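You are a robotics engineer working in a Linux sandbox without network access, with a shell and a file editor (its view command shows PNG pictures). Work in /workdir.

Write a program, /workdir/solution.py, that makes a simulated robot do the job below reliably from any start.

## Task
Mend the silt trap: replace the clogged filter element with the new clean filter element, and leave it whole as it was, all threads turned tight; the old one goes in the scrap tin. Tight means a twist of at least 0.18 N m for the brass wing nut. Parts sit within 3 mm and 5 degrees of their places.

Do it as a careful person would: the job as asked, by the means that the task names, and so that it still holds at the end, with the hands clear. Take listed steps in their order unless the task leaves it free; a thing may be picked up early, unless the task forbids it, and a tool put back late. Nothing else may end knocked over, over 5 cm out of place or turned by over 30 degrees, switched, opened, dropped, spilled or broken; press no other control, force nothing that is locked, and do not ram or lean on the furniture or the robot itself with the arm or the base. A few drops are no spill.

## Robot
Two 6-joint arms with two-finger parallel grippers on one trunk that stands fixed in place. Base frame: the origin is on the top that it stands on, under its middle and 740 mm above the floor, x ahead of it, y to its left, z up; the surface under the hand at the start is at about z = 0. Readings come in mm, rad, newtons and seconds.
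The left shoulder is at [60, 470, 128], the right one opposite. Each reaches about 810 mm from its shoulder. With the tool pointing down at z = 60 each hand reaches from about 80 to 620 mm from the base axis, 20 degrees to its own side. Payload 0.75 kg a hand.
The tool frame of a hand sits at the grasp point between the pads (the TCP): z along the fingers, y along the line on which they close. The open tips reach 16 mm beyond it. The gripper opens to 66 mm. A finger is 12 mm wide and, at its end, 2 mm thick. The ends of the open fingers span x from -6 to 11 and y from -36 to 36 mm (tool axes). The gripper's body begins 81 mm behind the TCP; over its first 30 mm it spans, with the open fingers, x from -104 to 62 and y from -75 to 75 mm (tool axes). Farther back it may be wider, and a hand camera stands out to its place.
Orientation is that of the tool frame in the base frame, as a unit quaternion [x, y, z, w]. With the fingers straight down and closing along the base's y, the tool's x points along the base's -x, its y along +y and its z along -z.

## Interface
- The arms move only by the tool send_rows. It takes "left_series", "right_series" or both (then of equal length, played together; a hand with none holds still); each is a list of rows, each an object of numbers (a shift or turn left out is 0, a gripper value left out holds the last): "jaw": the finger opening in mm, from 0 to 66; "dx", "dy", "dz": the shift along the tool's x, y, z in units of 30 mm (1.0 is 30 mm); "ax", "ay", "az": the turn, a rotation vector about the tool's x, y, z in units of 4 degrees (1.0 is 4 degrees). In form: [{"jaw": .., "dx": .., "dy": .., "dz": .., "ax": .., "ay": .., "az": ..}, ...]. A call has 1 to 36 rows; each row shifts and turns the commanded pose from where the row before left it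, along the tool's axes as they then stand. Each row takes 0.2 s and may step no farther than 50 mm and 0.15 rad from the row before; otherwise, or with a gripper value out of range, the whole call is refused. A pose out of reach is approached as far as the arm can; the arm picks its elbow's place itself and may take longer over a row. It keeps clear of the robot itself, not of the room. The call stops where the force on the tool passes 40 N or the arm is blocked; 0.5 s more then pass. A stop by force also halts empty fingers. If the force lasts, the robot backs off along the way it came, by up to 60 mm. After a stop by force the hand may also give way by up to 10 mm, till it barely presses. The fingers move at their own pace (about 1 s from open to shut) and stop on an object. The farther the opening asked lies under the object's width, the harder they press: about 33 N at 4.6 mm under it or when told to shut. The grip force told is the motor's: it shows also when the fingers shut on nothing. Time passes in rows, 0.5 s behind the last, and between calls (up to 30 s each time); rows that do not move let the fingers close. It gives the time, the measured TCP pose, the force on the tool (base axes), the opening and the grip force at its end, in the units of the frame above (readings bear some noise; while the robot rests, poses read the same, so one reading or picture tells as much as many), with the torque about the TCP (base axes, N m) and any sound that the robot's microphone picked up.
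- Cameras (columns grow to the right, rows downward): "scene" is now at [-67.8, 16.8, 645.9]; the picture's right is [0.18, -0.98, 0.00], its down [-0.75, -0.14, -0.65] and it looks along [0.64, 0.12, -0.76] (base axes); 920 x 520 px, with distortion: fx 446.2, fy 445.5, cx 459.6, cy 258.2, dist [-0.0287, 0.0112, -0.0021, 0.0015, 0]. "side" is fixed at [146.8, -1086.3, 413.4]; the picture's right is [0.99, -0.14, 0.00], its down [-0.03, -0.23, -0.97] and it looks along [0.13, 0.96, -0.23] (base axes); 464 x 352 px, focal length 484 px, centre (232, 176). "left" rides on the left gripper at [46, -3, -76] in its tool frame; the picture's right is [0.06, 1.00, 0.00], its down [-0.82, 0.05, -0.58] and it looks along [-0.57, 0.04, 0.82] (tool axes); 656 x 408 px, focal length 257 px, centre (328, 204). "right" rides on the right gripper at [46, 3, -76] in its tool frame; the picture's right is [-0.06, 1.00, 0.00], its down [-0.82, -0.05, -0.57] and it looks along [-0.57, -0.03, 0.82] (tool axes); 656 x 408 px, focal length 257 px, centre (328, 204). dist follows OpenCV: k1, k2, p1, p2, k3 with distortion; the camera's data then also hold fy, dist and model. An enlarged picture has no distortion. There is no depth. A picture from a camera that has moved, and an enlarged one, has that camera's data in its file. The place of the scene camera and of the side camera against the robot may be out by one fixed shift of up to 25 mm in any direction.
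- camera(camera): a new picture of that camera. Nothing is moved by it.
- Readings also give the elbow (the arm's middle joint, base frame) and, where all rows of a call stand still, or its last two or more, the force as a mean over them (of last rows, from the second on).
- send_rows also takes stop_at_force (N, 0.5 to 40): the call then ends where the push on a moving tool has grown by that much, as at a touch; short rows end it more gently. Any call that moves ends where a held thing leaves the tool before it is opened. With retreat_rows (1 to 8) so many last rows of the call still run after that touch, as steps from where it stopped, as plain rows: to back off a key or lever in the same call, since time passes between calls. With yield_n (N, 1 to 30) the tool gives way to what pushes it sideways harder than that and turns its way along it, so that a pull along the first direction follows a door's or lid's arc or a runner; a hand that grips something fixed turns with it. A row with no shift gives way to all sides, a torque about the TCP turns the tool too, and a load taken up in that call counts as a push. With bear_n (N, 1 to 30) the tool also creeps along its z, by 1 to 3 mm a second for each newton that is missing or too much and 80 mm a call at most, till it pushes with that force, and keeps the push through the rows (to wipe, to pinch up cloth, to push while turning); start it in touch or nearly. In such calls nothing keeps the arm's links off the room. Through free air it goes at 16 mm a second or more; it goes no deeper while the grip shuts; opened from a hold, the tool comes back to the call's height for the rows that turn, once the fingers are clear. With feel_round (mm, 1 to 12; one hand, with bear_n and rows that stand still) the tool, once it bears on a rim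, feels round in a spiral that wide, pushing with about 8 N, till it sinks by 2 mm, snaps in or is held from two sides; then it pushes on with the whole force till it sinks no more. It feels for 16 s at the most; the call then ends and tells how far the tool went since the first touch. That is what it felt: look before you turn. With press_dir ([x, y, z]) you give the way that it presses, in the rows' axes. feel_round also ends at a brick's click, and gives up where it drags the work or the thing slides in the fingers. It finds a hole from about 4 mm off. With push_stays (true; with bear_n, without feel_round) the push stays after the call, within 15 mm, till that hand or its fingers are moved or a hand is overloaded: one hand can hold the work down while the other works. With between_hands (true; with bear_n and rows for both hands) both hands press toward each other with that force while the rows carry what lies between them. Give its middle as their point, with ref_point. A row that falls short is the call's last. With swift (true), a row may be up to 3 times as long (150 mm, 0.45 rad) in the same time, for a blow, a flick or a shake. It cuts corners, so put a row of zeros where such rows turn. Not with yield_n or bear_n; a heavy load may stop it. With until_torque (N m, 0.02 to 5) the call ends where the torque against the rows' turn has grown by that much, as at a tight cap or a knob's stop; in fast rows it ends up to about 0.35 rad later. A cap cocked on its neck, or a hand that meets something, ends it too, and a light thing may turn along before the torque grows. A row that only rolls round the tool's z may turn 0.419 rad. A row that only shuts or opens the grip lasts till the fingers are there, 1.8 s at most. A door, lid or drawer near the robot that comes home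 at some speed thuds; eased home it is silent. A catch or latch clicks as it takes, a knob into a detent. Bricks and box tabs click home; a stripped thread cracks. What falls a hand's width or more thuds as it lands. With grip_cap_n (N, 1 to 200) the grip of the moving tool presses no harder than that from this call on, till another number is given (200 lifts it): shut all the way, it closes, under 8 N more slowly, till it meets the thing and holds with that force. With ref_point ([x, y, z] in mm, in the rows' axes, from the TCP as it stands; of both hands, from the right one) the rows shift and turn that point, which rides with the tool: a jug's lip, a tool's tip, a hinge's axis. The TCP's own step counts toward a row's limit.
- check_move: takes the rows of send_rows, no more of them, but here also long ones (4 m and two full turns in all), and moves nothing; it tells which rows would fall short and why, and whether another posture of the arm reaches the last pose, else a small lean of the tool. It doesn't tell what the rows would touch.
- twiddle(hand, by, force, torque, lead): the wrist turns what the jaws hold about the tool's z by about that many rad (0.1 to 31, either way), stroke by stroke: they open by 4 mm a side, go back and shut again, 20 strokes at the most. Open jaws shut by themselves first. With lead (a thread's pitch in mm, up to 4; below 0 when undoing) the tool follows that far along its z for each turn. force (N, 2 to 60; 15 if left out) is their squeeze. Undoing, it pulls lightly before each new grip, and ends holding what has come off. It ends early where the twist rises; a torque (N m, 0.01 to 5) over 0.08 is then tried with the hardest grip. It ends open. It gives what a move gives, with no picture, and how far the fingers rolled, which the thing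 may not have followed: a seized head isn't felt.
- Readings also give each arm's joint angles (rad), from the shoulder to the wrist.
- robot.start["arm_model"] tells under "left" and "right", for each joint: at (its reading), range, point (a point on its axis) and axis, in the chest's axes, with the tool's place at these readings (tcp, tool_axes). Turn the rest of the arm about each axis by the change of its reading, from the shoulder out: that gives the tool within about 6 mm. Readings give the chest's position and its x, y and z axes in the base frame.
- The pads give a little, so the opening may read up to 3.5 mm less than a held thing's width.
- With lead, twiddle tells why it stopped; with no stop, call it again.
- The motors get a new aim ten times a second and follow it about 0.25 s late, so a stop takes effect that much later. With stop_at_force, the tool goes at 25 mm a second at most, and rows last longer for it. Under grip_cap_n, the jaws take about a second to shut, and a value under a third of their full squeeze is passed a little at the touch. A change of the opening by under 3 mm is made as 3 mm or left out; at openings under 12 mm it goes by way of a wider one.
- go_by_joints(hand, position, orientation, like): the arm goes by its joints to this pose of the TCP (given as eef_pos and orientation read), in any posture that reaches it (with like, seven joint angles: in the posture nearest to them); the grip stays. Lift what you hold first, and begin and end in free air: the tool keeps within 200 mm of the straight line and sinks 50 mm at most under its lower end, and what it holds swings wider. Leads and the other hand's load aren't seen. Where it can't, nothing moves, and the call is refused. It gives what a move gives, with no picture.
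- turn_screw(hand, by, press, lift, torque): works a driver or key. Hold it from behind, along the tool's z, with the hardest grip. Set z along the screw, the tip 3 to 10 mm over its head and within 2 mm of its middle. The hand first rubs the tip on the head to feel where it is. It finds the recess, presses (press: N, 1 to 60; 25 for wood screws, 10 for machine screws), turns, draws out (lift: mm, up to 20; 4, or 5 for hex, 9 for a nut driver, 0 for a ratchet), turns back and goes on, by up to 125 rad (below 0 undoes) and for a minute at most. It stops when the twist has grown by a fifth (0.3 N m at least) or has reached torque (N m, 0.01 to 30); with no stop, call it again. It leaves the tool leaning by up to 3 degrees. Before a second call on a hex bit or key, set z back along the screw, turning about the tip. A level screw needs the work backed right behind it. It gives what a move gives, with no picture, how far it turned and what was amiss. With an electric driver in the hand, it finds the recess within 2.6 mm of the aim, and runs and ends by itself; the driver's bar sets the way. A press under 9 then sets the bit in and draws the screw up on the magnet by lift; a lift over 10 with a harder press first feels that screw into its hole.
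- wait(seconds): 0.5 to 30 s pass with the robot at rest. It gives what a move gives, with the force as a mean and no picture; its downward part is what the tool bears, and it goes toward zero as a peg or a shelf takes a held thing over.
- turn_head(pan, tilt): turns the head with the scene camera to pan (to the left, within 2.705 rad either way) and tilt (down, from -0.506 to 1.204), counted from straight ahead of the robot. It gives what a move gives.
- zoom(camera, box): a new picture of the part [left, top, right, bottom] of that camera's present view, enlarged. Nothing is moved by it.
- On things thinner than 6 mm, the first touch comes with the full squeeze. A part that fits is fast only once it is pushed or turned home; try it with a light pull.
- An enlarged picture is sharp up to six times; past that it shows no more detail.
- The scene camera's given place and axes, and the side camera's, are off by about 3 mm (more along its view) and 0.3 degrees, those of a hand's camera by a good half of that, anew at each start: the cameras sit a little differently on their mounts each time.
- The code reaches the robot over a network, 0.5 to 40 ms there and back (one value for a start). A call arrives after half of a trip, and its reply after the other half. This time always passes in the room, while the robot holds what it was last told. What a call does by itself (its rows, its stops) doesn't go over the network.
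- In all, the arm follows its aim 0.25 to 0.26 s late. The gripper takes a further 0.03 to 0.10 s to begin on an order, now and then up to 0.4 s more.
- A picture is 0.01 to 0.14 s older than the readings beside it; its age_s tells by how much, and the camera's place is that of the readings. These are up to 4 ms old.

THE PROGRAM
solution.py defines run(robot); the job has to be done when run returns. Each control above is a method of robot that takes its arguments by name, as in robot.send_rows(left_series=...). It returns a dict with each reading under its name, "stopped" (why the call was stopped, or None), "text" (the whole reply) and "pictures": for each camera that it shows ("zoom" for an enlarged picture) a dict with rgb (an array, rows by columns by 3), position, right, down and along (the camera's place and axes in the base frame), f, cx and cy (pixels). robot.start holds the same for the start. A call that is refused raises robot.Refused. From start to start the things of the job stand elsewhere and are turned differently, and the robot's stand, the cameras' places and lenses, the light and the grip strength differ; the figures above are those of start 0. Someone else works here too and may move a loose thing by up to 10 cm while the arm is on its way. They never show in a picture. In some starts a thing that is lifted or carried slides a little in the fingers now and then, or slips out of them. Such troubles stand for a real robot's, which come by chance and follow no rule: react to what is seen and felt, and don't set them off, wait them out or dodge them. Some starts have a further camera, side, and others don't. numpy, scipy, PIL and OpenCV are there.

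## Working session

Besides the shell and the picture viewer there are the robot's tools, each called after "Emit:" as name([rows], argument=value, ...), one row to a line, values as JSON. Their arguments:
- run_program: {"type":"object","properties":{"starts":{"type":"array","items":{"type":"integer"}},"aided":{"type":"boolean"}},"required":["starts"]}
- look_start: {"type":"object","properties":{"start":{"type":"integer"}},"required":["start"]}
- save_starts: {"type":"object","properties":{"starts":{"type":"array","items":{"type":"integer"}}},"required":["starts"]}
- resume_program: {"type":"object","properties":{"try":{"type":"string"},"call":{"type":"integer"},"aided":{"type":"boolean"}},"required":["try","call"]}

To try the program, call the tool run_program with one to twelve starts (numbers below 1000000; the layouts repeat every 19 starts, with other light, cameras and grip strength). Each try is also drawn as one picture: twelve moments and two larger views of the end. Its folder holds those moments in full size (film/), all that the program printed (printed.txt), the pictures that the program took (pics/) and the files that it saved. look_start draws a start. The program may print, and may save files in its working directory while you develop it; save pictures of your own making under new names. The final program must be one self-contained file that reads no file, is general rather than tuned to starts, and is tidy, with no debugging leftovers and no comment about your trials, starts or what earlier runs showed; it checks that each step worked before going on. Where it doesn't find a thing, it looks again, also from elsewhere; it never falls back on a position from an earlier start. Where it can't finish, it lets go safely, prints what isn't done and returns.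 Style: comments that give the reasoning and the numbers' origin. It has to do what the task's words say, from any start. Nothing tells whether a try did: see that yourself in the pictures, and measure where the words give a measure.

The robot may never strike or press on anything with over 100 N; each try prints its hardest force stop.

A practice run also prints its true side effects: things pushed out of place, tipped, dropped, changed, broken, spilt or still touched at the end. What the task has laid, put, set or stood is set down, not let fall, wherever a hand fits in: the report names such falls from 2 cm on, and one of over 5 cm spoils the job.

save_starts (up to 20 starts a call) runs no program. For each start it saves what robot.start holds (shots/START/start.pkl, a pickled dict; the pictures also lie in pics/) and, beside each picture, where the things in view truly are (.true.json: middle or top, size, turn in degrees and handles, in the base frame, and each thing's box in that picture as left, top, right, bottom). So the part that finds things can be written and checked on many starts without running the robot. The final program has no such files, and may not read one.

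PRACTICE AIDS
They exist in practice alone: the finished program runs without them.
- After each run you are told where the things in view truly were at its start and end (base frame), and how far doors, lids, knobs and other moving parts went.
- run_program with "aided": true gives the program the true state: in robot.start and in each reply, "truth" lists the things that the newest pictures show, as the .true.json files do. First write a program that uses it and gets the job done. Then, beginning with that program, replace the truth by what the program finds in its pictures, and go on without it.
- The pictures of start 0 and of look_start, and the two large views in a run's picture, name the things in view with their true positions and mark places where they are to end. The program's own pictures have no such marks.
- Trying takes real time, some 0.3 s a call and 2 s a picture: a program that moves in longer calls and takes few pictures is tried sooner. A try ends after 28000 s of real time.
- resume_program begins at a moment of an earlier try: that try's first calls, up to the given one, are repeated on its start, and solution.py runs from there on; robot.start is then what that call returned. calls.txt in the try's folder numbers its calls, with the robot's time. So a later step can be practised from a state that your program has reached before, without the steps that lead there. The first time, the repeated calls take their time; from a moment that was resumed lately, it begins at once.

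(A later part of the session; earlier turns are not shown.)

View /workdir/pics/a.png

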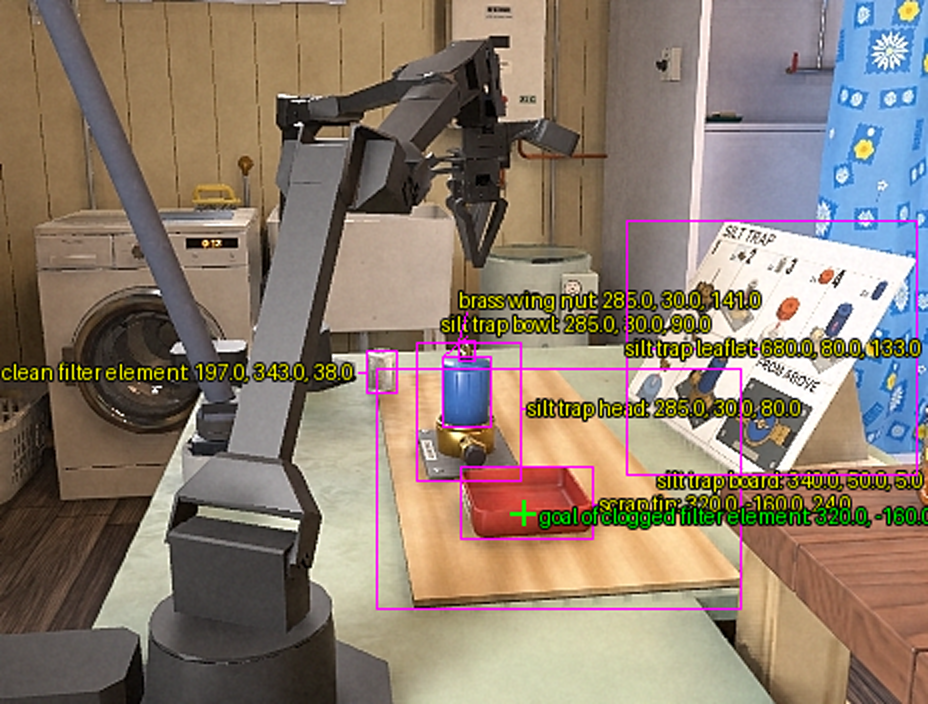

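```bash
cd /workdir; wc -l src/*; cat build.sh; cat src/a_geo.py src/b_things.py
```

```text
   82 src/a_geo.py
  165 src/b_things.py
  193 src/c_vis.py
  220 src/d_arm.py
  638 src/e_job.py
   68 src/z_debug.py
 1366 total
#!/bin/bash
# build.sh [debug]
cd /workdir/src; cat a_geo.py b_things.py c_vis.py d_arm.py e_job.py > /workdir/main.py
if [ "$1" = debug ]; then cat /workdir/main.py z_debug.py > /workdir/solution.py; else cp /workdir/main.py /workdir/solution.py; fi
cd /workdir; python3 -c "import solution"
"""Mend the silt trap: put the clean filter element in place of the clogged one.

The trap is a stack on an upright rod: element, pressure disc, bowl, wing nut. The program
  1. finds the trap, its board, the tin and the clean element with the head camera,
  2. calibrates each arm by looking at the trap from several sides,
  3. undoes the nut, sets nut, bowl and disc aside and puts the old element in the tin,
  4. stacks the clean element, disc, bowl and nut on the rod and turns the nut tight.
Things are measured by fitting their edges to a picture, anew before and after every grip.
Lengths are in mm and angles in rad; a pose is a 4 x 4 matrix in the base frame.
"""
import contextlib
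import functools
import itertools

import cv2
import numpy as np
from scipy.optimize import least_squares
from scipy.spatial.transform import Rotation


class Trouble(Exception):
    """A step has not worked. Whoever catches this looks again, or gives up."""


# ---------------------------------------------------------------------------- geometry

inv = np.linalg.inv
rad = np.radians
DOWN = np.diag([-1.0, 1.0, -1.0, 1.0])  # fingers straight down, hand camera looking along +x


def shift(x=0.0, y=0.0, z=0.0):
    pose = np.eye(4)
    pose[:3, 3] = x, y, z
    return pose


def turn(x=0.0, y=0.0, z=0.0):
    pose = np.eye(4)
    pose[:3, :3] = cv2.Rodrigues(np.array([x, y, z], float))[0]
    return pose


def twist(values):
    return shift(*values[:3]) @ turn(*values[3:])


def rotvec(pose):
    return Rotation.from_matrix(pose[:3, :3]).as_rotvec()


def difference(goal, pose):
    """The shift and the turn, in base axes, that take a pose to the goal."""
    return np.r_[goal[:3, 3] - pose[:3, 3], rotvec(goal @ inv(pose))]


def apply(pose, points):
    return np.asarray(points, float) @ pose[:3, :3].T + pose[:3, 3]


def unit(vectors):
    return vectors / np.maximum(np.linalg.norm(vectors, axis=-1, keepdims=True), 1e-9)


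def wrap(angle, period=2 * np.pi):
    return (angle + period / 2) % period - period / 2


def heading(pose):
    """The turn about the upright, told by the y axis, which is level in every pose used here."""
    return np.arctan2(-pose[0, 1], pose[1, 1])


def apart(a, b):
    """The level distance between the origins of two poses."""
    return np.hypot(*(a - b)[:2, 3])


def grid(*axes):
    return np.array(list(itertools.product(*axes)), float)


# ---------------------------------------------------------------------------- the things
# An edge is a row of points, each with the edge's direction there. All sizes were measured on
# the things themselves, in enlarged pictures taken from several sides.

BOARD_TOP, TIN_FLOOR, PLATE_TOP, ROD_TOP = 9.0, 13.0, 17.0, 151.0
LYING = turn(y=np.pi / 2)  # a round part on its side, its top toward +x


def segment(a, b, count):
    a, b = np.array(a, float), np.array(b, float)
    along = 0.04 + 0.92 * (np.arange(count)[:, None] + 0.5) / count  # corners are rounded
    return np.c_[a + (b - a) * along, np.tile(unit(b - a), (count, 1))]


def ring(radius, z, count, x=0.0, y=0.0):
    angle = (np.arange(count) + 0.5) * 2 * np.pi / count
    cos, sin = np.cos(angle), np.sin(angle)
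    return np.c_[x + radius * cos, y + radius * sin, np.full(count, z), -sin, cos, 0 * angle]


def rectangle(x0, x1, y0, y1, z, spacing):
    corners = np.array([(x0, y0, z), (x0, y1, z), (x1, y1, z), (x1, y0, z), (x0, y0, z)])
    return np.vstack([segment(a, b, int(np.linalg.norm(b - a) / spacing) + 1)
                      for a, b in zip(corners, corners[1:])])


def in_cylinder(points, radius, z0, z1):
    x, y, z = np.moveaxis(points, -1, 0)
    return (x * x + y * y < radius ** 2) & (z > z0) & (z < z1)


def in_head(points):
    """The trap's cup, its two pipes and its rod."""
    x, y, z = np.moveaxis(points, -1, 0)
    pipes = (abs(x) < 14) & (abs(y) < 86) & (z > 19) & (z < 46)
    return pipes | in_cylinder(points, 35, 17, 57) | in_cylinder(points, 3, 57, ROD_TOP)


def in_nut(points):
    x, y, z = np.moveaxis(points, -1, 0)
    y = abs(y)
    wings = ((abs(x) < 2) & (y < 20.6) & (z > np.maximum(2.3, 2.5 + 1.33 * (y - 16)))
             & (z < np.minimum(19.2, 11 + 1.23 * (y - 7.5))))
    return wings | in_cylinder(points, 7.7, 0.5, 11)


def in_tin(points):
    side = np.maximum(abs(points[..., 0]), abs(points[..., 1]))
    return (side > 57.3) & (side < 59.3) & (points[..., 2] < 28.5)


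def nut_edges():
    wing = [(8.3, 1.8), (15.9, 2.5), (22, 10.15), (21.1, 19.7), (14.15, 19.7), (8, 12.1)]
    edges = [ring(8.1, 11.2, 32), ring(8.45, 0.9, 32), ring(3.37, 11.1, 16)]
    for side in (-1, 1):
        edges += [segment((x, side * y0, z0), (x, side * y1, z1), 5)
                  for x in (-2.16, 2.16) for (y0, z0), (y1, z1) in zip(wing, wing[1:])]
        edges += [segment((-2.16, side * y, z), (2.16, side * y, z), 3) for y, z in wing[1:5]]
    return edges


def tin_edges():
    """The straight stretches of the rim, outside and inside, and of the foot."""
    return [segment(*apply(turn(z=yaw), [(x, -52, z), (x, 52, z)]), 24)
            for yaw in np.arange(4) * np.pi / 2 for x, z in ((59.8, 29.5), (57.1, 29.5), (59.8, 1))]


def head_edges():
    """The base plate, its label and its four bolts."""
    return [rectangle(-55.1, 55.1, -85.2, 85.2, 13.2, 5), rectangle(-52.1, -39.9, -35.1, 35.1, 17.4, 4),
            *(ring(5.55, 18.5, 12, x, y) for x, y in grid((-42, 42), (-72, 72)))]


class Thing:
    """A thing's shape in its own frame (z up from its foot), and where it was last seen.

    solid tells which points lie in it; it is a little smaller than the thing, so that it hides
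    the far edges only. wall is (radius, from z, to z) of a round wall, whose outline depends on
    where it is seen from. tint tells from Lab values which pixels may be its own. rounding is
    how far from its true place an edge may show, as the light falls on it.
    """

    def __init__(self, name, radius, height, edges, solid=None, wall=None, tint=None, rounding=0.35):
        self.name, self.radius, self.height, self.rounding = name, radius, height, rounding
        self.lines, self.wall, self.tint = np.vstack(edges), wall, tint
        self.solid = solid or (lambda points: np.zeros(points.shape[:-1], bool))
        self.pose = None

    def edges(self, eye):
        if self.wall is None:
            return self.lines
        radius, z0, z1 = self.wall
        towards = np.arctan2(eye[1], eye[0])
        aside = np.arccos(min(1.0, radius / np.hypot(*eye[:2])))
        sides = radius * np.array([(np.cos(a), np.sin(a)) for a in (towards - aside, towards + aside)])
        return np.vstack([self.lines, *(segment((x, y, z0), (x, y, z1), int((z1 - z0) / 3.5)) for x, y in sides)])

    def middle(self, pose):
        return apply(pose, (0, 0, self.height / 2))


class Part(Thing):
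    """A part of the stack. seat is the height of its foot in the trap; hold is how far over its
    foot the fingertips take it, and width is what the gripper reads then. gates are the heights
    of its foot at which, on the way down, a hole meets the rod or the spigot."""

    def __init__(self, *shape, seat, hold, width, gates=(ROD_TOP,), **more):
        super().__init__(*shape, **more)
        self.seat, self.hold, self.width, self.gates = seat, hold, width, gates


def element(name, tint):
    caps = [ring(21.5, z, count) for z, count in ((0.4, 60), (4, 36), (54, 36), (57.6, 60))]
    edges = caps + [ring(8.3, z, 24) for z in (0.8, 57.2)]
    return Part(name, 21.5, 58, edges, lambda p: in_cylinder(p, 20.7, 0.9, 57.1), wall=(21.5, 2, 56),
                tint=tint, seat=49, hold=38, width=42.1, gates=(ROD_TOP, 62))


def blue(light, a, b):
    return b < -12


def make_things():
    closed = [*head_edges(), ring(28.9, 127, 72)]
    return dict(
        board=Thing("board", 0, 0, [rectangle(-150, 150, -380, 380, BOARD_TOP, 12)]),
        head=Thing("trap", 35, ROD_TOP, head_edges(), in_head),
        closed=Thing("trap", 35, 180, closed, lambda p: in_head(p) | in_cylinder(p, 28.2, 57, 126.5)
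                     | in_nut(p - (0, 0, 131)), wall=(29.3, 62, 120), tint=blue),
        tin=Thing("scrap tin", 60, 30, tin_edges(), in_tin, rounding=1.0,
                  tint=lambda light, a, b: (a > 25) & (b < 1.1 * a)),
        clean=element("clean element", lambda light, a, b: (light > 30) & (a > -4) & (np.hypot(a, b) < 22)),
        old=element("clogged element", lambda light, a, b: (light < 55) & (a > 1) & (b > 4) & (b < 30)),
        disc=Part("pressure disc", 17.4, 12.5, [ring(17.4, 0, 60), ring(17.4, 12.5, 60), ring(3.35, 10.8, 24)],
                  lambda p: in_cylinder(p, 16.9, 0.5, 12.2) & ~in_cylinder(p, 4.5, 9, 14), wall=(17.7, 1, 12),
                  tint=lambda light, a, b: (a > 25) & (b > 25), seat=107, hold=3, width=35.1),
        bowl=Part("bowl", 29.2, 82, [ring(28.9, 78, 60), ring(29.2, 0.1, 60), ring(9.8, 81.7, 30), ring(3.95, 82.2, 24)],
                  lambda p: in_cylinder(p, 28.2, 0.5, 77.5) | in_cylinder(p, 9, 70, 81), wall=(29.15, 2, 76),
                  tint=blue, seat=49, hold=62, width=57.2, gates=(ROD_TOP, 120, 73)),
        nut=Part("wing nut", 22, 20, nut_edges(), in_nut, seat=131, hold=4, width=42.7,
                 tint=lambda light, a, b: (b > 18) & (a > -2) & (a < 0.45 * b)))


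# The fingertips in the tool frame: their middle lies a little off the wrist's axis.
TIPS = np.array([2.7, 0.0, 15.6])
OPEN = 66.0


def fingers(opening):
    """The two fingers in the tool frame: the edges of their last 14 mm, and their bulk."""
    edges = []
    for side in (-1, 1):
        near, far = (TIPS + (x, side * opening / 2, 0) for x in (5, -5))
        outer = near + (0, side * 1.6, 0)
        edges += [segment(near, far, 10), segment(near, outer, 3),
                  segment(outer, outer + (2.5, side * 7.4, -14), 16), segment(far, far + (-2.4, 0, -14), 12)]

    def bulk(points):
        back, out = TIPS[2] - points[..., 2], abs(points[..., 1]) - opening / 2
        return ((back > -1) & (back < 90) & (abs(points[..., 0] - TIPS[0]) < 6 + 0.22 * back)
                & (out > -0.3) & (out < 3 + 0.55 * back))

    return Thing("fingers", 0, 0, edges), bulk
```

```bash
cd /workdir; cat src/c_vis.py src/d_arm.py
```

```text
# ---------------------------------------------------------------------------- seeing

SPREAD = 4  # px: how far an edge may lie from a trial pose and still count for it
SIGHT_LINE = np.r_[np.arange(1, 20.0), np.arange(20, 260, 2.5)]  # mm toward the camera


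def camera_pose(picture):
    pose = shift(*picture["position"])
    pose[:3, :3] = Rotation.from_matrix(np.c_[picture["right"], picture["down"], picture["along"]]).as_matrix()
    return pose


def zoom_box(picture, pose, points):
    """The box of a camera's view that holds the points; all of the view if there are none."""
    size = np.array(picture["rgb"].shape[1::-1], float)
    if points is None:
        return [0, 0, *size]
    local = apply(inv(pose), points)
    pixels = (picture["cx"], picture["cy"]) + picture["f"] * local[:, :2] / np.maximum(local[:, 2:], 10)
    low, high = np.clip(pixels.min(0), 0, size), np.clip(pixels.max(0), 0, size)
    half = size * np.clip(0.54 * max((high - low) / size), 1 / 12, 1 / 2)  # sharp up to six times
    middle = np.clip((low + high) / 2, half, size - half)
    return [*(middle - half), *(middle + half)]


class View:
    """An enlarged (so undistorted) picture, the camera's pose and what may hide things in it.

    For a hand camera, tool is the pose of its hand as the picture was taken.
    """

    def __init__(self, picture, pose, screens=(), tool=None):
        self.pose, self.screens, self.tool = pose, list(screens), tool
        self.f, self.centre = picture["f"], np.array([picture["cx"], picture["cy"]])
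        self.size = np.array(picture["rgb"].shape[1::-1])
        self.colour = cv2.cvtColor(np.float32(picture["rgb"]) / 255, cv2.COLOR_RGB2Lab)
        # Lightness counts less than hue, since shadows have edges too.
        self.lab = cv2.GaussianBlur(self.colour * np.float32([0.7, 1, 1]), (0, 0), 0.8)

    def project(self, local):
        return self.centre + self.f * local[..., :2] / np.maximum(local[..., 2:], 1)

    def pixels(self, points):
        return self.project(apply(inv(self.pose), points))

    def shows(self, pixels):
        return ((pixels > 2) & (pixels < self.size - 2)).all(-1)

    @staticmethod
    def sample(image, pixels):
        pixels = np.float32(pixels - 0.5)
        return cv2.remap(image, pixels[..., 0], pixels[..., 1], cv2.INTER_LINEAR, borderMode=cv2.BORDER_REPLICATE)

    def gradients(self, blur):
        """The products xx, xy and yy of the colour gradient."""
        smooth = cv2.GaussianBlur(self.lab, (0, 0), blur)
        dx, dy = cv2.Sobel(smooth, -1, 1, 0) / 8, cv2.Sobel(smooth, -1, 0, 1) / 8
        return (dx * dx).sum(2), (dx * dy).sum(2), (dy * dy).sum(2)

    def edge_maps(self):
        """For twelve directions: from 0 to 1, how clear an edge lies across it near each pixel."""
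        xx, xy, yy = self.gradients(SPREAD / 3)
        energy = xx + yy + 1e-6
        strength = np.sqrt(energy) / (np.sqrt(energy) + 1.5)
        disc = cv2.getStructuringElement(cv2.MORPH_ELLIPSE, (2 * SPREAD + 1,) * 2)
        maps = []
        for angle in np.arange(12) * np.pi / 12:
            cos, sin = np.cos(angle), np.sin(angle)
            share = np.clip((cos * cos * xx + 2 * cos * sin * xy + sin * sin * yy) / energy, 0, 1)
            maps.append(cv2.GaussianBlur(cv2.dilate(np.float32(share ** 6 * strength), disc), (0, 0), SPREAD / 2))
        return np.array(maps)

    def outline(self, thing, pose):
        """The thing's edge points that nothing hides: their places and directions."""
        eye = self.pose[:3, 3]
        edges = thing.edges(apply(inv(pose), eye))
        points, directions = apply(pose, edges[:, :3]), edges[:, 3:] @ pose[:3, :3].T
        lines = points[:, None] + unit(eye - points)[:, None] * SIGHT_LINE[:, None]
        free = ~thing.solid(apply(inv(pose), lines)).any(1)
        for owner, solid, place in self.screens:
            if owner is not thing:
                free &= ~solid(apply(inv(place), lines)).any(1)
        return points[free], directions[free]

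    def normals(self, points, directions):
        return unit(self.pixels(points + 0.05 * directions) - self.pixels(points))[:, ::-1] * (1, -1)

    def scores(self, points, directions, shifts):
        """How well the outline lies on edges of the picture, for each of the shifts."""
        normals = self.normals(points, directions)
        which = np.rint(np.arctan2(normals[:, 1], normals[:, 0]) * 12 / np.pi).astype(int) % 12
        local = np.float32(apply(inv(self.pose), points) + (shifts @ self.pose[:3, :3])[:, None])
        pixels = self.project(local).astype(int)
        inside = self.shows(pixels)
        pixels[~inside] = 0
        return np.where(inside, self.edge_maps[which, pixels[..., 1], pixels[..., 0]], 0.2).mean(1)

    def nearest_edges(self, points, directions, window):
        """Across each outline point, the likeliest edge: its pixel, its normal and a weight."""
        pixels, normals = self.pixels(points), self.normals(points, directions)
        steps = np.arange(-window - 1, window + 1.01, 0.5)
        across = pixels[:, None] + steps[:, None] * normals[:, None]
        along = (normals[:, ::-1] * (1, -1))[:, None]
        profile = np.mean([self.sample(self.lab, across + side * along) for side in (-1.5, 0, 1.5)], 0)
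        slope = np.linalg.norm(profile[:, 2:] - profile[:, :-2], axis=2)
        before, here, after, steps = slope[:, :-2], slope[:, 1:-1], slope[:, 2:], steps[2:-2]
        merit = (here >= after) * (here > before) * here / (here + 4) * np.exp(-(steps / window) ** 2)
        best = np.arange(len(points)), merit.argmax(1)
        curve = np.minimum(before[best] - 2 * here[best] + after[best], -1e-6)
        found = self.shows(pixels) & (merit[best] > 0)
        offset = np.where(found, steps[best[1]] + 0.25 * (before[best] - after[best]) / curve, 0)
        return pixels + offset[:, None] * normals, normals, found * np.clip((here[best] - 1) / 3, 0, 1)


def fit(view, thing, guesses, reach, doubt, depth=0.0, frame=None):
    """The thing's pose in a view, and the share of its outline that lies on edges there.

    Each guess is tried within reach across the line of sight and within depth along it; the best
    are refined. doubt is how far a guess may be out, as three shifts and three turns about the
    axes of frame (the base's axes, at the thing's middle, if there is none).
    """
    trials = []
    for guess in guesses:
        points, directions = view.outline(thing, guess)
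        if len(points) < 20:
            continue
        sight = apply(guess, thing.lines[:, :3].mean(0)) - view.pose[:3, 3]
        distance = np.linalg.norm(sight)
        step = 0.8 * SPREAD * distance / view.f
        stride = step * distance / max(np.ptp(points, axis=0))
        across = unit(np.cross(view.pose[:3, 1], sight))
        axes = np.array([across, np.cross(unit(sight), across), unit(sight)])
        lateral, deep = (np.arange(-n, n + 1) for n in (int(reach / step + 0.5), int(depth / stride + 0.5)))
        shifts = np.stack(np.meshgrid(lateral * step, lateral * step, deep * stride), -1).reshape(-1, 3) @ axes
        scores = view.scores(points[::2], directions[::2], shifts)
        trials.append((scores.max(), guess, shifts[scores.argmax()], distance))
    trials.sort(key=lambda trial: -trial[0])
    fits = [refine(view, thing, *trial[1:], np.array(doubt), frame) for trial in trials[:3]]
    return max(fits, key=lambda result: result[1], default=(guesses[0], 0.0))


def refine(view, thing, guess, offset, distance, doubt, frame):
    frame = shift(*thing.middle(guess)) if frame is None else frame
    values = np.r_[offset @ frame[:3, :3], 0, 0, 0]
    per_mm = view.f / distance
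    share = 0.0
    for window in (10, 6, 4, 3, 2):
        points, directions = view.outline(thing, frame @ twist(values) @ inv(frame) @ guess)
        if view.shows(view.pixels(points)).sum() < 20:
            return guess, 0.0
        window *= max(1.0, per_mm / 4)
        hits, normals, weights = view.nearest_edges(points, directions, window)
        local = apply(inv(frame @ twist(values)), points)

        def misses(values):
            return ((view.pixels(apply(frame @ twist(values), local)) - hits) * normals).sum(1)

        def residuals(values):
            # Far-off edges belong to something else and fade out. Errors of the shape are common
            # to neighbouring points, so a single point is trusted to 1 mm only.
            miss = misses(values)
            return np.r_[weights * miss / np.hypot(1, 3 * miss / window) / max(per_mm, 1.0), values / doubt]

        values = least_squares(residuals, values, x_scale=(1, 1, 1, 0.02, 0.02, 0.02), max_nfev=8).x
        on_edge = (abs(misses(values)) < max(0.9, thing.rounding * per_mm)) & (weights > 0.3)
        share = on_edge.sum() / max(view.shows(hits).sum(), 0.6 * len(hits))
    return frame @ twist(values) @ inv(frame) @ guess, share


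def likely_places(view, thing, known):
    """Places on the bench where something compact of the thing's colour shows, likeliest first."""
    hidden = np.zeros(view.size[::-1], np.uint8)
    for other in known:
        cv2.fillConvexPoly(hidden, cv2.convexHull(np.int32(view.pixels(apply(other.pose, other.lines[:, :3])))), 1)
    blur = 0.7 * thing.radius * view.f / view.pose[2, 3]
    xx, xy, yy = (cv2.GaussianBlur(product * (1 - hidden), (0, 0), blur) for product in view.gradients(0.5))
    # A straight edge has gradients in one direction only, a compact thing in all.
    compact = np.sqrt(np.maximum(xx + yy - np.hypot(xx - yy, 2 * xy), 0))
    tinted = cv2.GaussianBlur(np.float32(thing.tint(*np.moveaxis(view.colour, -1, 0))) * (1 - hidden), (0, 0), blur)
    # All of the bench that the hands can work on, short of the robot's own feet.
    places = grid(np.arange(-20, 560, 4), np.arange(-520, 521, 4), [BOARD_TOP + thing.height / 2])
    places = places[np.all([np.hypot(*(places[:, :2] - (x, y)).T) > r for x, y, r, _ in ROBOT_POSTS], 0)]
    pixels = view.pixels(places)
    places, pixels = places[view.shows(pixels)], pixels[view.shows(pixels)].astype(int)
    heat = (compact * tinted)[pixels[:, 1], pixels[:, 0]]
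    least = 0.1 * heat.max(initial=0)
    while heat.max(initial=0) > least:
        place = places[heat.argmax()]
        yield place[:2]
        heat[np.linalg.norm(places - place, axis=1) < 30 + thing.radius] = 0


# ---------------------------------------------------------------------------- an arm

JOINTS = [0, 1, 3, 4, 5, 6]  # the readings hold a seventh joint that this arm lacks
STIFFNESS = np.array([170, 110, 200, 85, 85, 40.0])  # N m/rad, from torque against lag
ROLL_LIMIT = 2.9  # the last joint's range, less what calibration and lag may add
# The mast and the arms' feet as upright posts: x, y, radius, top.
ROBOT_POSTS = [(0, 0, 50, 700), *((60, y, *size) for y in (-470, 470) for size in ((105, 30), (68, 170)))]


class Link:
    """The robot, and its newest readings."""

    def __init__(self, robot):
        self.robot, self.readings = robot, robot.start

    def call(self, control, **arguments):
        try:
            reply = getattr(self.robot, control)(**arguments)
        except self.robot.Refused as refusal:
            raise Trouble(f"{control} was refused: {refusal}")
        if "left_eef_pos" in reply:
            self.readings = reply
        return reply

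    def zoom(self, camera, pose, points):
        box = zoom_box(self.robot.start["pictures"][camera], pose, points)
        return self.call("zoom", camera=camera, box=[float(edge) for edge in box])["pictures"]["zoom"]


class Arm:
    """Kinematics and motion of one arm.

    The joints' readings are off by fixed angles (offset, found by calibration); all angles and
    poses here include them. The joints are soft and sticky, so each is commanded past its goal by
    the width of its friction band, and the readings then tell what is left to trim.
    """

    def __init__(self, link, name):
        self.link, self.name = link, name
        start = link.robot.start
        model = start["arm_model"][name]
        shoulder, elbow, wrist, tcp = np.array([*np.array(model["point"])[[1, 3, 5]], model["tcp"]])
        self.shoulder = shoulder + start["chest position"]
        self.upper, self.fore, self.hand = np.linalg.norm([elbow - shoulder, wrist - elbow, tcp - wrist], axis=1)
        self.crank = model["at"][3] - np.arccos(unit(elbow - shoulder) @ unit(wrist - elbow))
        self.sense = model["axis"][0][2]  # the arms are mirror images
        self.span = np.hypot(self.upper + self.fore * np.cos(0.3), self.fore * np.sin(0.3))  # elbow bent a little
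        self.limits = np.array(model["range"])[JOINTS].T + [[0.1], [-0.1]]
        self.offset = np.zeros(6)
        self.anchor()
        self.told_mount = inv(self.pose) @ camera_pose(start["pictures"][name])
        self.mount = self.told_mount
        self.load = self.held = None  # the part in the hand, and its pose in the tool frame

    def frames(self, q):
        steps = (shift(*self.shoulder) @ turn(z=self.sense * q[0]), turn(y=q[1] + self.crank),
                 shift(z=self.upper) @ turn(y=q[2] - self.crank), shift(z=self.fore) @ turn(z=self.sense * q[3]),
                 turn(y=q[4]), turn(z=self.sense * q[5]), shift(z=self.hand))
        return np.array(list(itertools.accumulate(steps, np.matmul)))

    def forward(self, q):
        return self.frames(q)[-1]

    def jacobian(self, q, point=-1):
        frames = self.frames(q)
        axes = np.array([f[:3, 1] if j in (1, 2, 4) else self.sense * f[:3, 2] for j, f in enumerate(frames[:6])])
        return np.c_[np.cross(axes, frames[point, :3, 3] - frames[:6, :3, 3]), axes].T

    def inverse(self, pose):
        """The joint angles for a tool pose, elbow up and wrist bent down; None if out of reach."""
        x, y, z = apply(pose, (0, 0, -self.hand)) - self.shoulder
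        out, distance = np.hypot(x, y), np.linalg.norm((x, y, z))
        if distance > self.span or out < 150:
            return None
        bend = np.arccos((distance ** 2 - self.upper ** 2 - self.fore ** 2) / (2 * self.upper * self.fore))
        lean = np.arctan2(out, z) - np.arctan2(self.fore * np.sin(bend), self.upper + self.fore * np.cos(bend))
        wrist = (turn(z=np.arctan2(y, x)) @ turn(y=lean + bend)).T @ pose
        return np.array([self.sense * np.arctan2(y, x), lean - self.crank, bend + self.crank,
                         self.sense * np.arctan2(wrist[1, 2], wrist[0, 2]), np.arccos(np.clip(wrist[2, 2], -1, 1)),
                         self.sense * np.arctan2(wrist[2, 1], -wrist[2, 0])])

    def reaches(self, pose):
        q = self.inverse(pose)
        return (q is not None and q[4] > 0.3 and abs(q[3]) < 1.6 and abs(q[5]) < ROLL_LIMIT
                and (q - self.offset > self.limits[0]).all() and (q - self.offset < self.limits[1]).all())

    def raised(self, pose, height):
        """The pose lifted to that height, or as near to it as the arm gets."""
        x, y, z = apply(pose, (0, 0, -self.hand)) - self.shoulder
        room = np.sqrt(max((self.span - 1) ** 2 - x * x - y * y, 0)) - z
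        return shift(z=max(0, min(height - pose[2, 3], room))) @ pose

    def read(self, name):
        return self.link.readings[f"{self.name}_{name}"]

    @property
    def q(self):
        """The joint angles. They are told to 0.001 rad only, so the TCP's reading refines them."""
        q = np.array(self.read("joint angles"))[JOINTS]
        slopes = self.jacobian(q)[:3] / 0.15
        rest = (self.read("eef_pos") - self.forward(q)[:3, 3]) / 0.15
        return q + np.linalg.solve(slopes.T @ slopes + np.eye(6) / 0.0006 ** 2, slopes.T @ rest) + self.offset

    @property
    def pose(self):
        return self.forward(self.q)

    def band(self, q):
        """Middle and half width of the lag at which each joint sticks; measured against reach."""
        frames = self.frames(q)
        weight = 0.75 * frames[4, :3, 3] + 0.25 * frames[6, :3, 3]
        shoulder, elbow = (weight - frames[1:3, :3, 3]) @ frames[0, :3, 0]
        middle = np.array([0, 5.5 - 0.058 * shoulder, -0.0236 * elbow, 0, 0, 0]) / 1000
        return middle + self.bias, np.array([2.3, 1.8 + 0.037 * shoulder, 2 + 0.017 * abs(elbow), 3, 4.3, 1.5]) / 1000

    def anchor(self):
        """Work out from the motors' torques where the robot is aiming, as after a stop."""
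        q, self.bias = self.q, np.zeros(6)
        force = self.link.readings.get(f"{self.name}_mean force", self.read("ft_force"))
        torques = self.jacobian(q, point=4).T @ np.r_[np.array(force) / 1000, self.read("torque")]
        self.aim = q + self.band(q)[0] - torques / STIFFNESS

    def send(self, aims, **options):
        """Command these joint angles in turn. Returns why the robot stopped, if it did."""
        rows, last = [], self.aim
        for aim in aims:
            step = inv(self.forward(last - self.offset)) @ self.forward(aim - self.offset)
            rolls = abs(aim - last)[:5].max() < 1e-9
            angle = max(np.linalg.norm(rotvec(step)), abs(aim - last).max())
            count = int(max(np.linalg.norm(step[:3, 3]) / 45, angle / (0.41 if rolls else 0.14))) + 1
            poses = [self.forward(q - self.offset) for q in np.linspace(last, aim, count + 1)]
            for before, after in zip(poses, poses[1:]):
                step = inv(before) @ after
                values = zip(("dx", "dy", "dz", "ax", "ay", "az"), np.r_[step[:3, 3] / 30, rotvec(step) / rad(4)])
                rows.append({key: float(value) for key, value in values if abs(value) > 1e-7})
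            last = aim
        for first in range(0, len(rows), 36):
            reply = self.link.call("send_rows", **{f"{self.name}_series": rows[first:first + 36]}, **options)
            if reply["stopped"]:
                self.anchor()
                return reply["stopped"]
        self.aim = last
        return None

    def follow(self, path):
        """Lead each joint along the path by its friction band, then rest it in the band's middle."""
        at, side, aims = self.q, np.zeros(6), []
        for q in path:
            moves = abs(q - at) > 0.0007
            side = np.where(moves, np.sign(q - at), side)
            middle, half = self.band(q)
            if not aims and abs(q - at).max() > 0.01:
                aims.append(at + middle + side * half)
            at = np.where(moves, q, at)
            aims.append(at + middle + side * half)
        stopped = self.send([*aims, aims[-1], at + middle])
        if stopped:
            raise Trouble(f"the {self.name} arm stopped: {stopped}")
        self.bias += 0.3 * abs(side) * np.clip(at - self.q, -0.008, 0.008)

    def line(self, start, goal, step):
        """Joint angles along a straight line of the TCP; None if a part of it is out of reach."""
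        first, last = self.inverse(start), self.inverse(goal)
        if last is None:
            return None
        first = self.q if first is None else first
        count = int(max(np.linalg.norm((goal - start)[:3, 3]) / step, abs(last - first).max() / 0.1)) + 1
        path = []
        for part in np.linspace(0, 1, count + 1)[1:]:
            pose = self.forward(first + part * (last - first))
            pose[:3, 3] = (start + part * (goal - start))[:3, 3]
            path.append(self.inverse(pose))
        return None if any(q is None for q in path) else path

    def go(self, goal, step=20.0, trims=3):
        """Move straight to the goal, step mm a row."""
        path = self.line(self.pose, goal, step)
        if path is None:
            raise Trouble(f"the {self.name} arm can't reach there")
        self.follow(path)
        self.trim(goal, trims)

    def trim(self, goal, rounds=3):
        """Close in on the goal. A joint that starts again jumps a little, so use as few as will do."""
        tolerance = np.array([0.5, 0.5, 1.0, 0.008, 0.008, 0.008])
        for _ in range(rounds):
            q = self.q
            error = difference(goal, self.forward(q)) / tolerance
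            if max(np.hypot(*error[:2]), *abs(error[2:])) < 1:
                return
            slopes, choices = self.jacobian(q) / tolerance[:, None], []
            for big in ([], [2], [0], [0, 2], [1, 2], [0, 1, 2]):
                used, change = [*big, 3, 4, 5], np.zeros(6)
                change[used] = np.linalg.lstsq(slopes[:, used], error, rcond=None)[0]
                choices.append((np.sum((error - slopes @ change) ** 2) + np.sum((0.001 * slopes[:, used]) ** 2), change))
            self.follow([q + min(choices, key=lambda choice: choice[0])[1]])

    def roll(self, angle, step=0.4, rest=0, **options):
        """Turn the last joint alone; to the left as seen from above, with the fingers down."""
        count = int(abs(angle) / step) + 1
        aims = [self.aim - np.eye(6)[5] * self.sense * angle * (i + 1) / count for i in range(count)]
        return self.send(aims + aims[-1:] * rest, **options)

    @property
    def rolled(self):
        return -self.sense * self.q[5]

    def jaw(self, opening, **options):
        self.link.call("send_rows", **{f"{self.name}_series": [{"jaw": float(opening)}]}, **options)

    def holds(self, part):
        return abs(self.read("grip_width") - part.width) < 4

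    def picture(self, points=None):
        """A picture from the hand camera, and the tool's pose as it was taken."""
        picture = self.link.zoom(self.name, self.pose @ self.mount, points)
        q = self.inverse(camera_pose(picture) @ inv(self.told_mount))
        return picture, self.pose if q is None else self.forward(q + self.offset)
```

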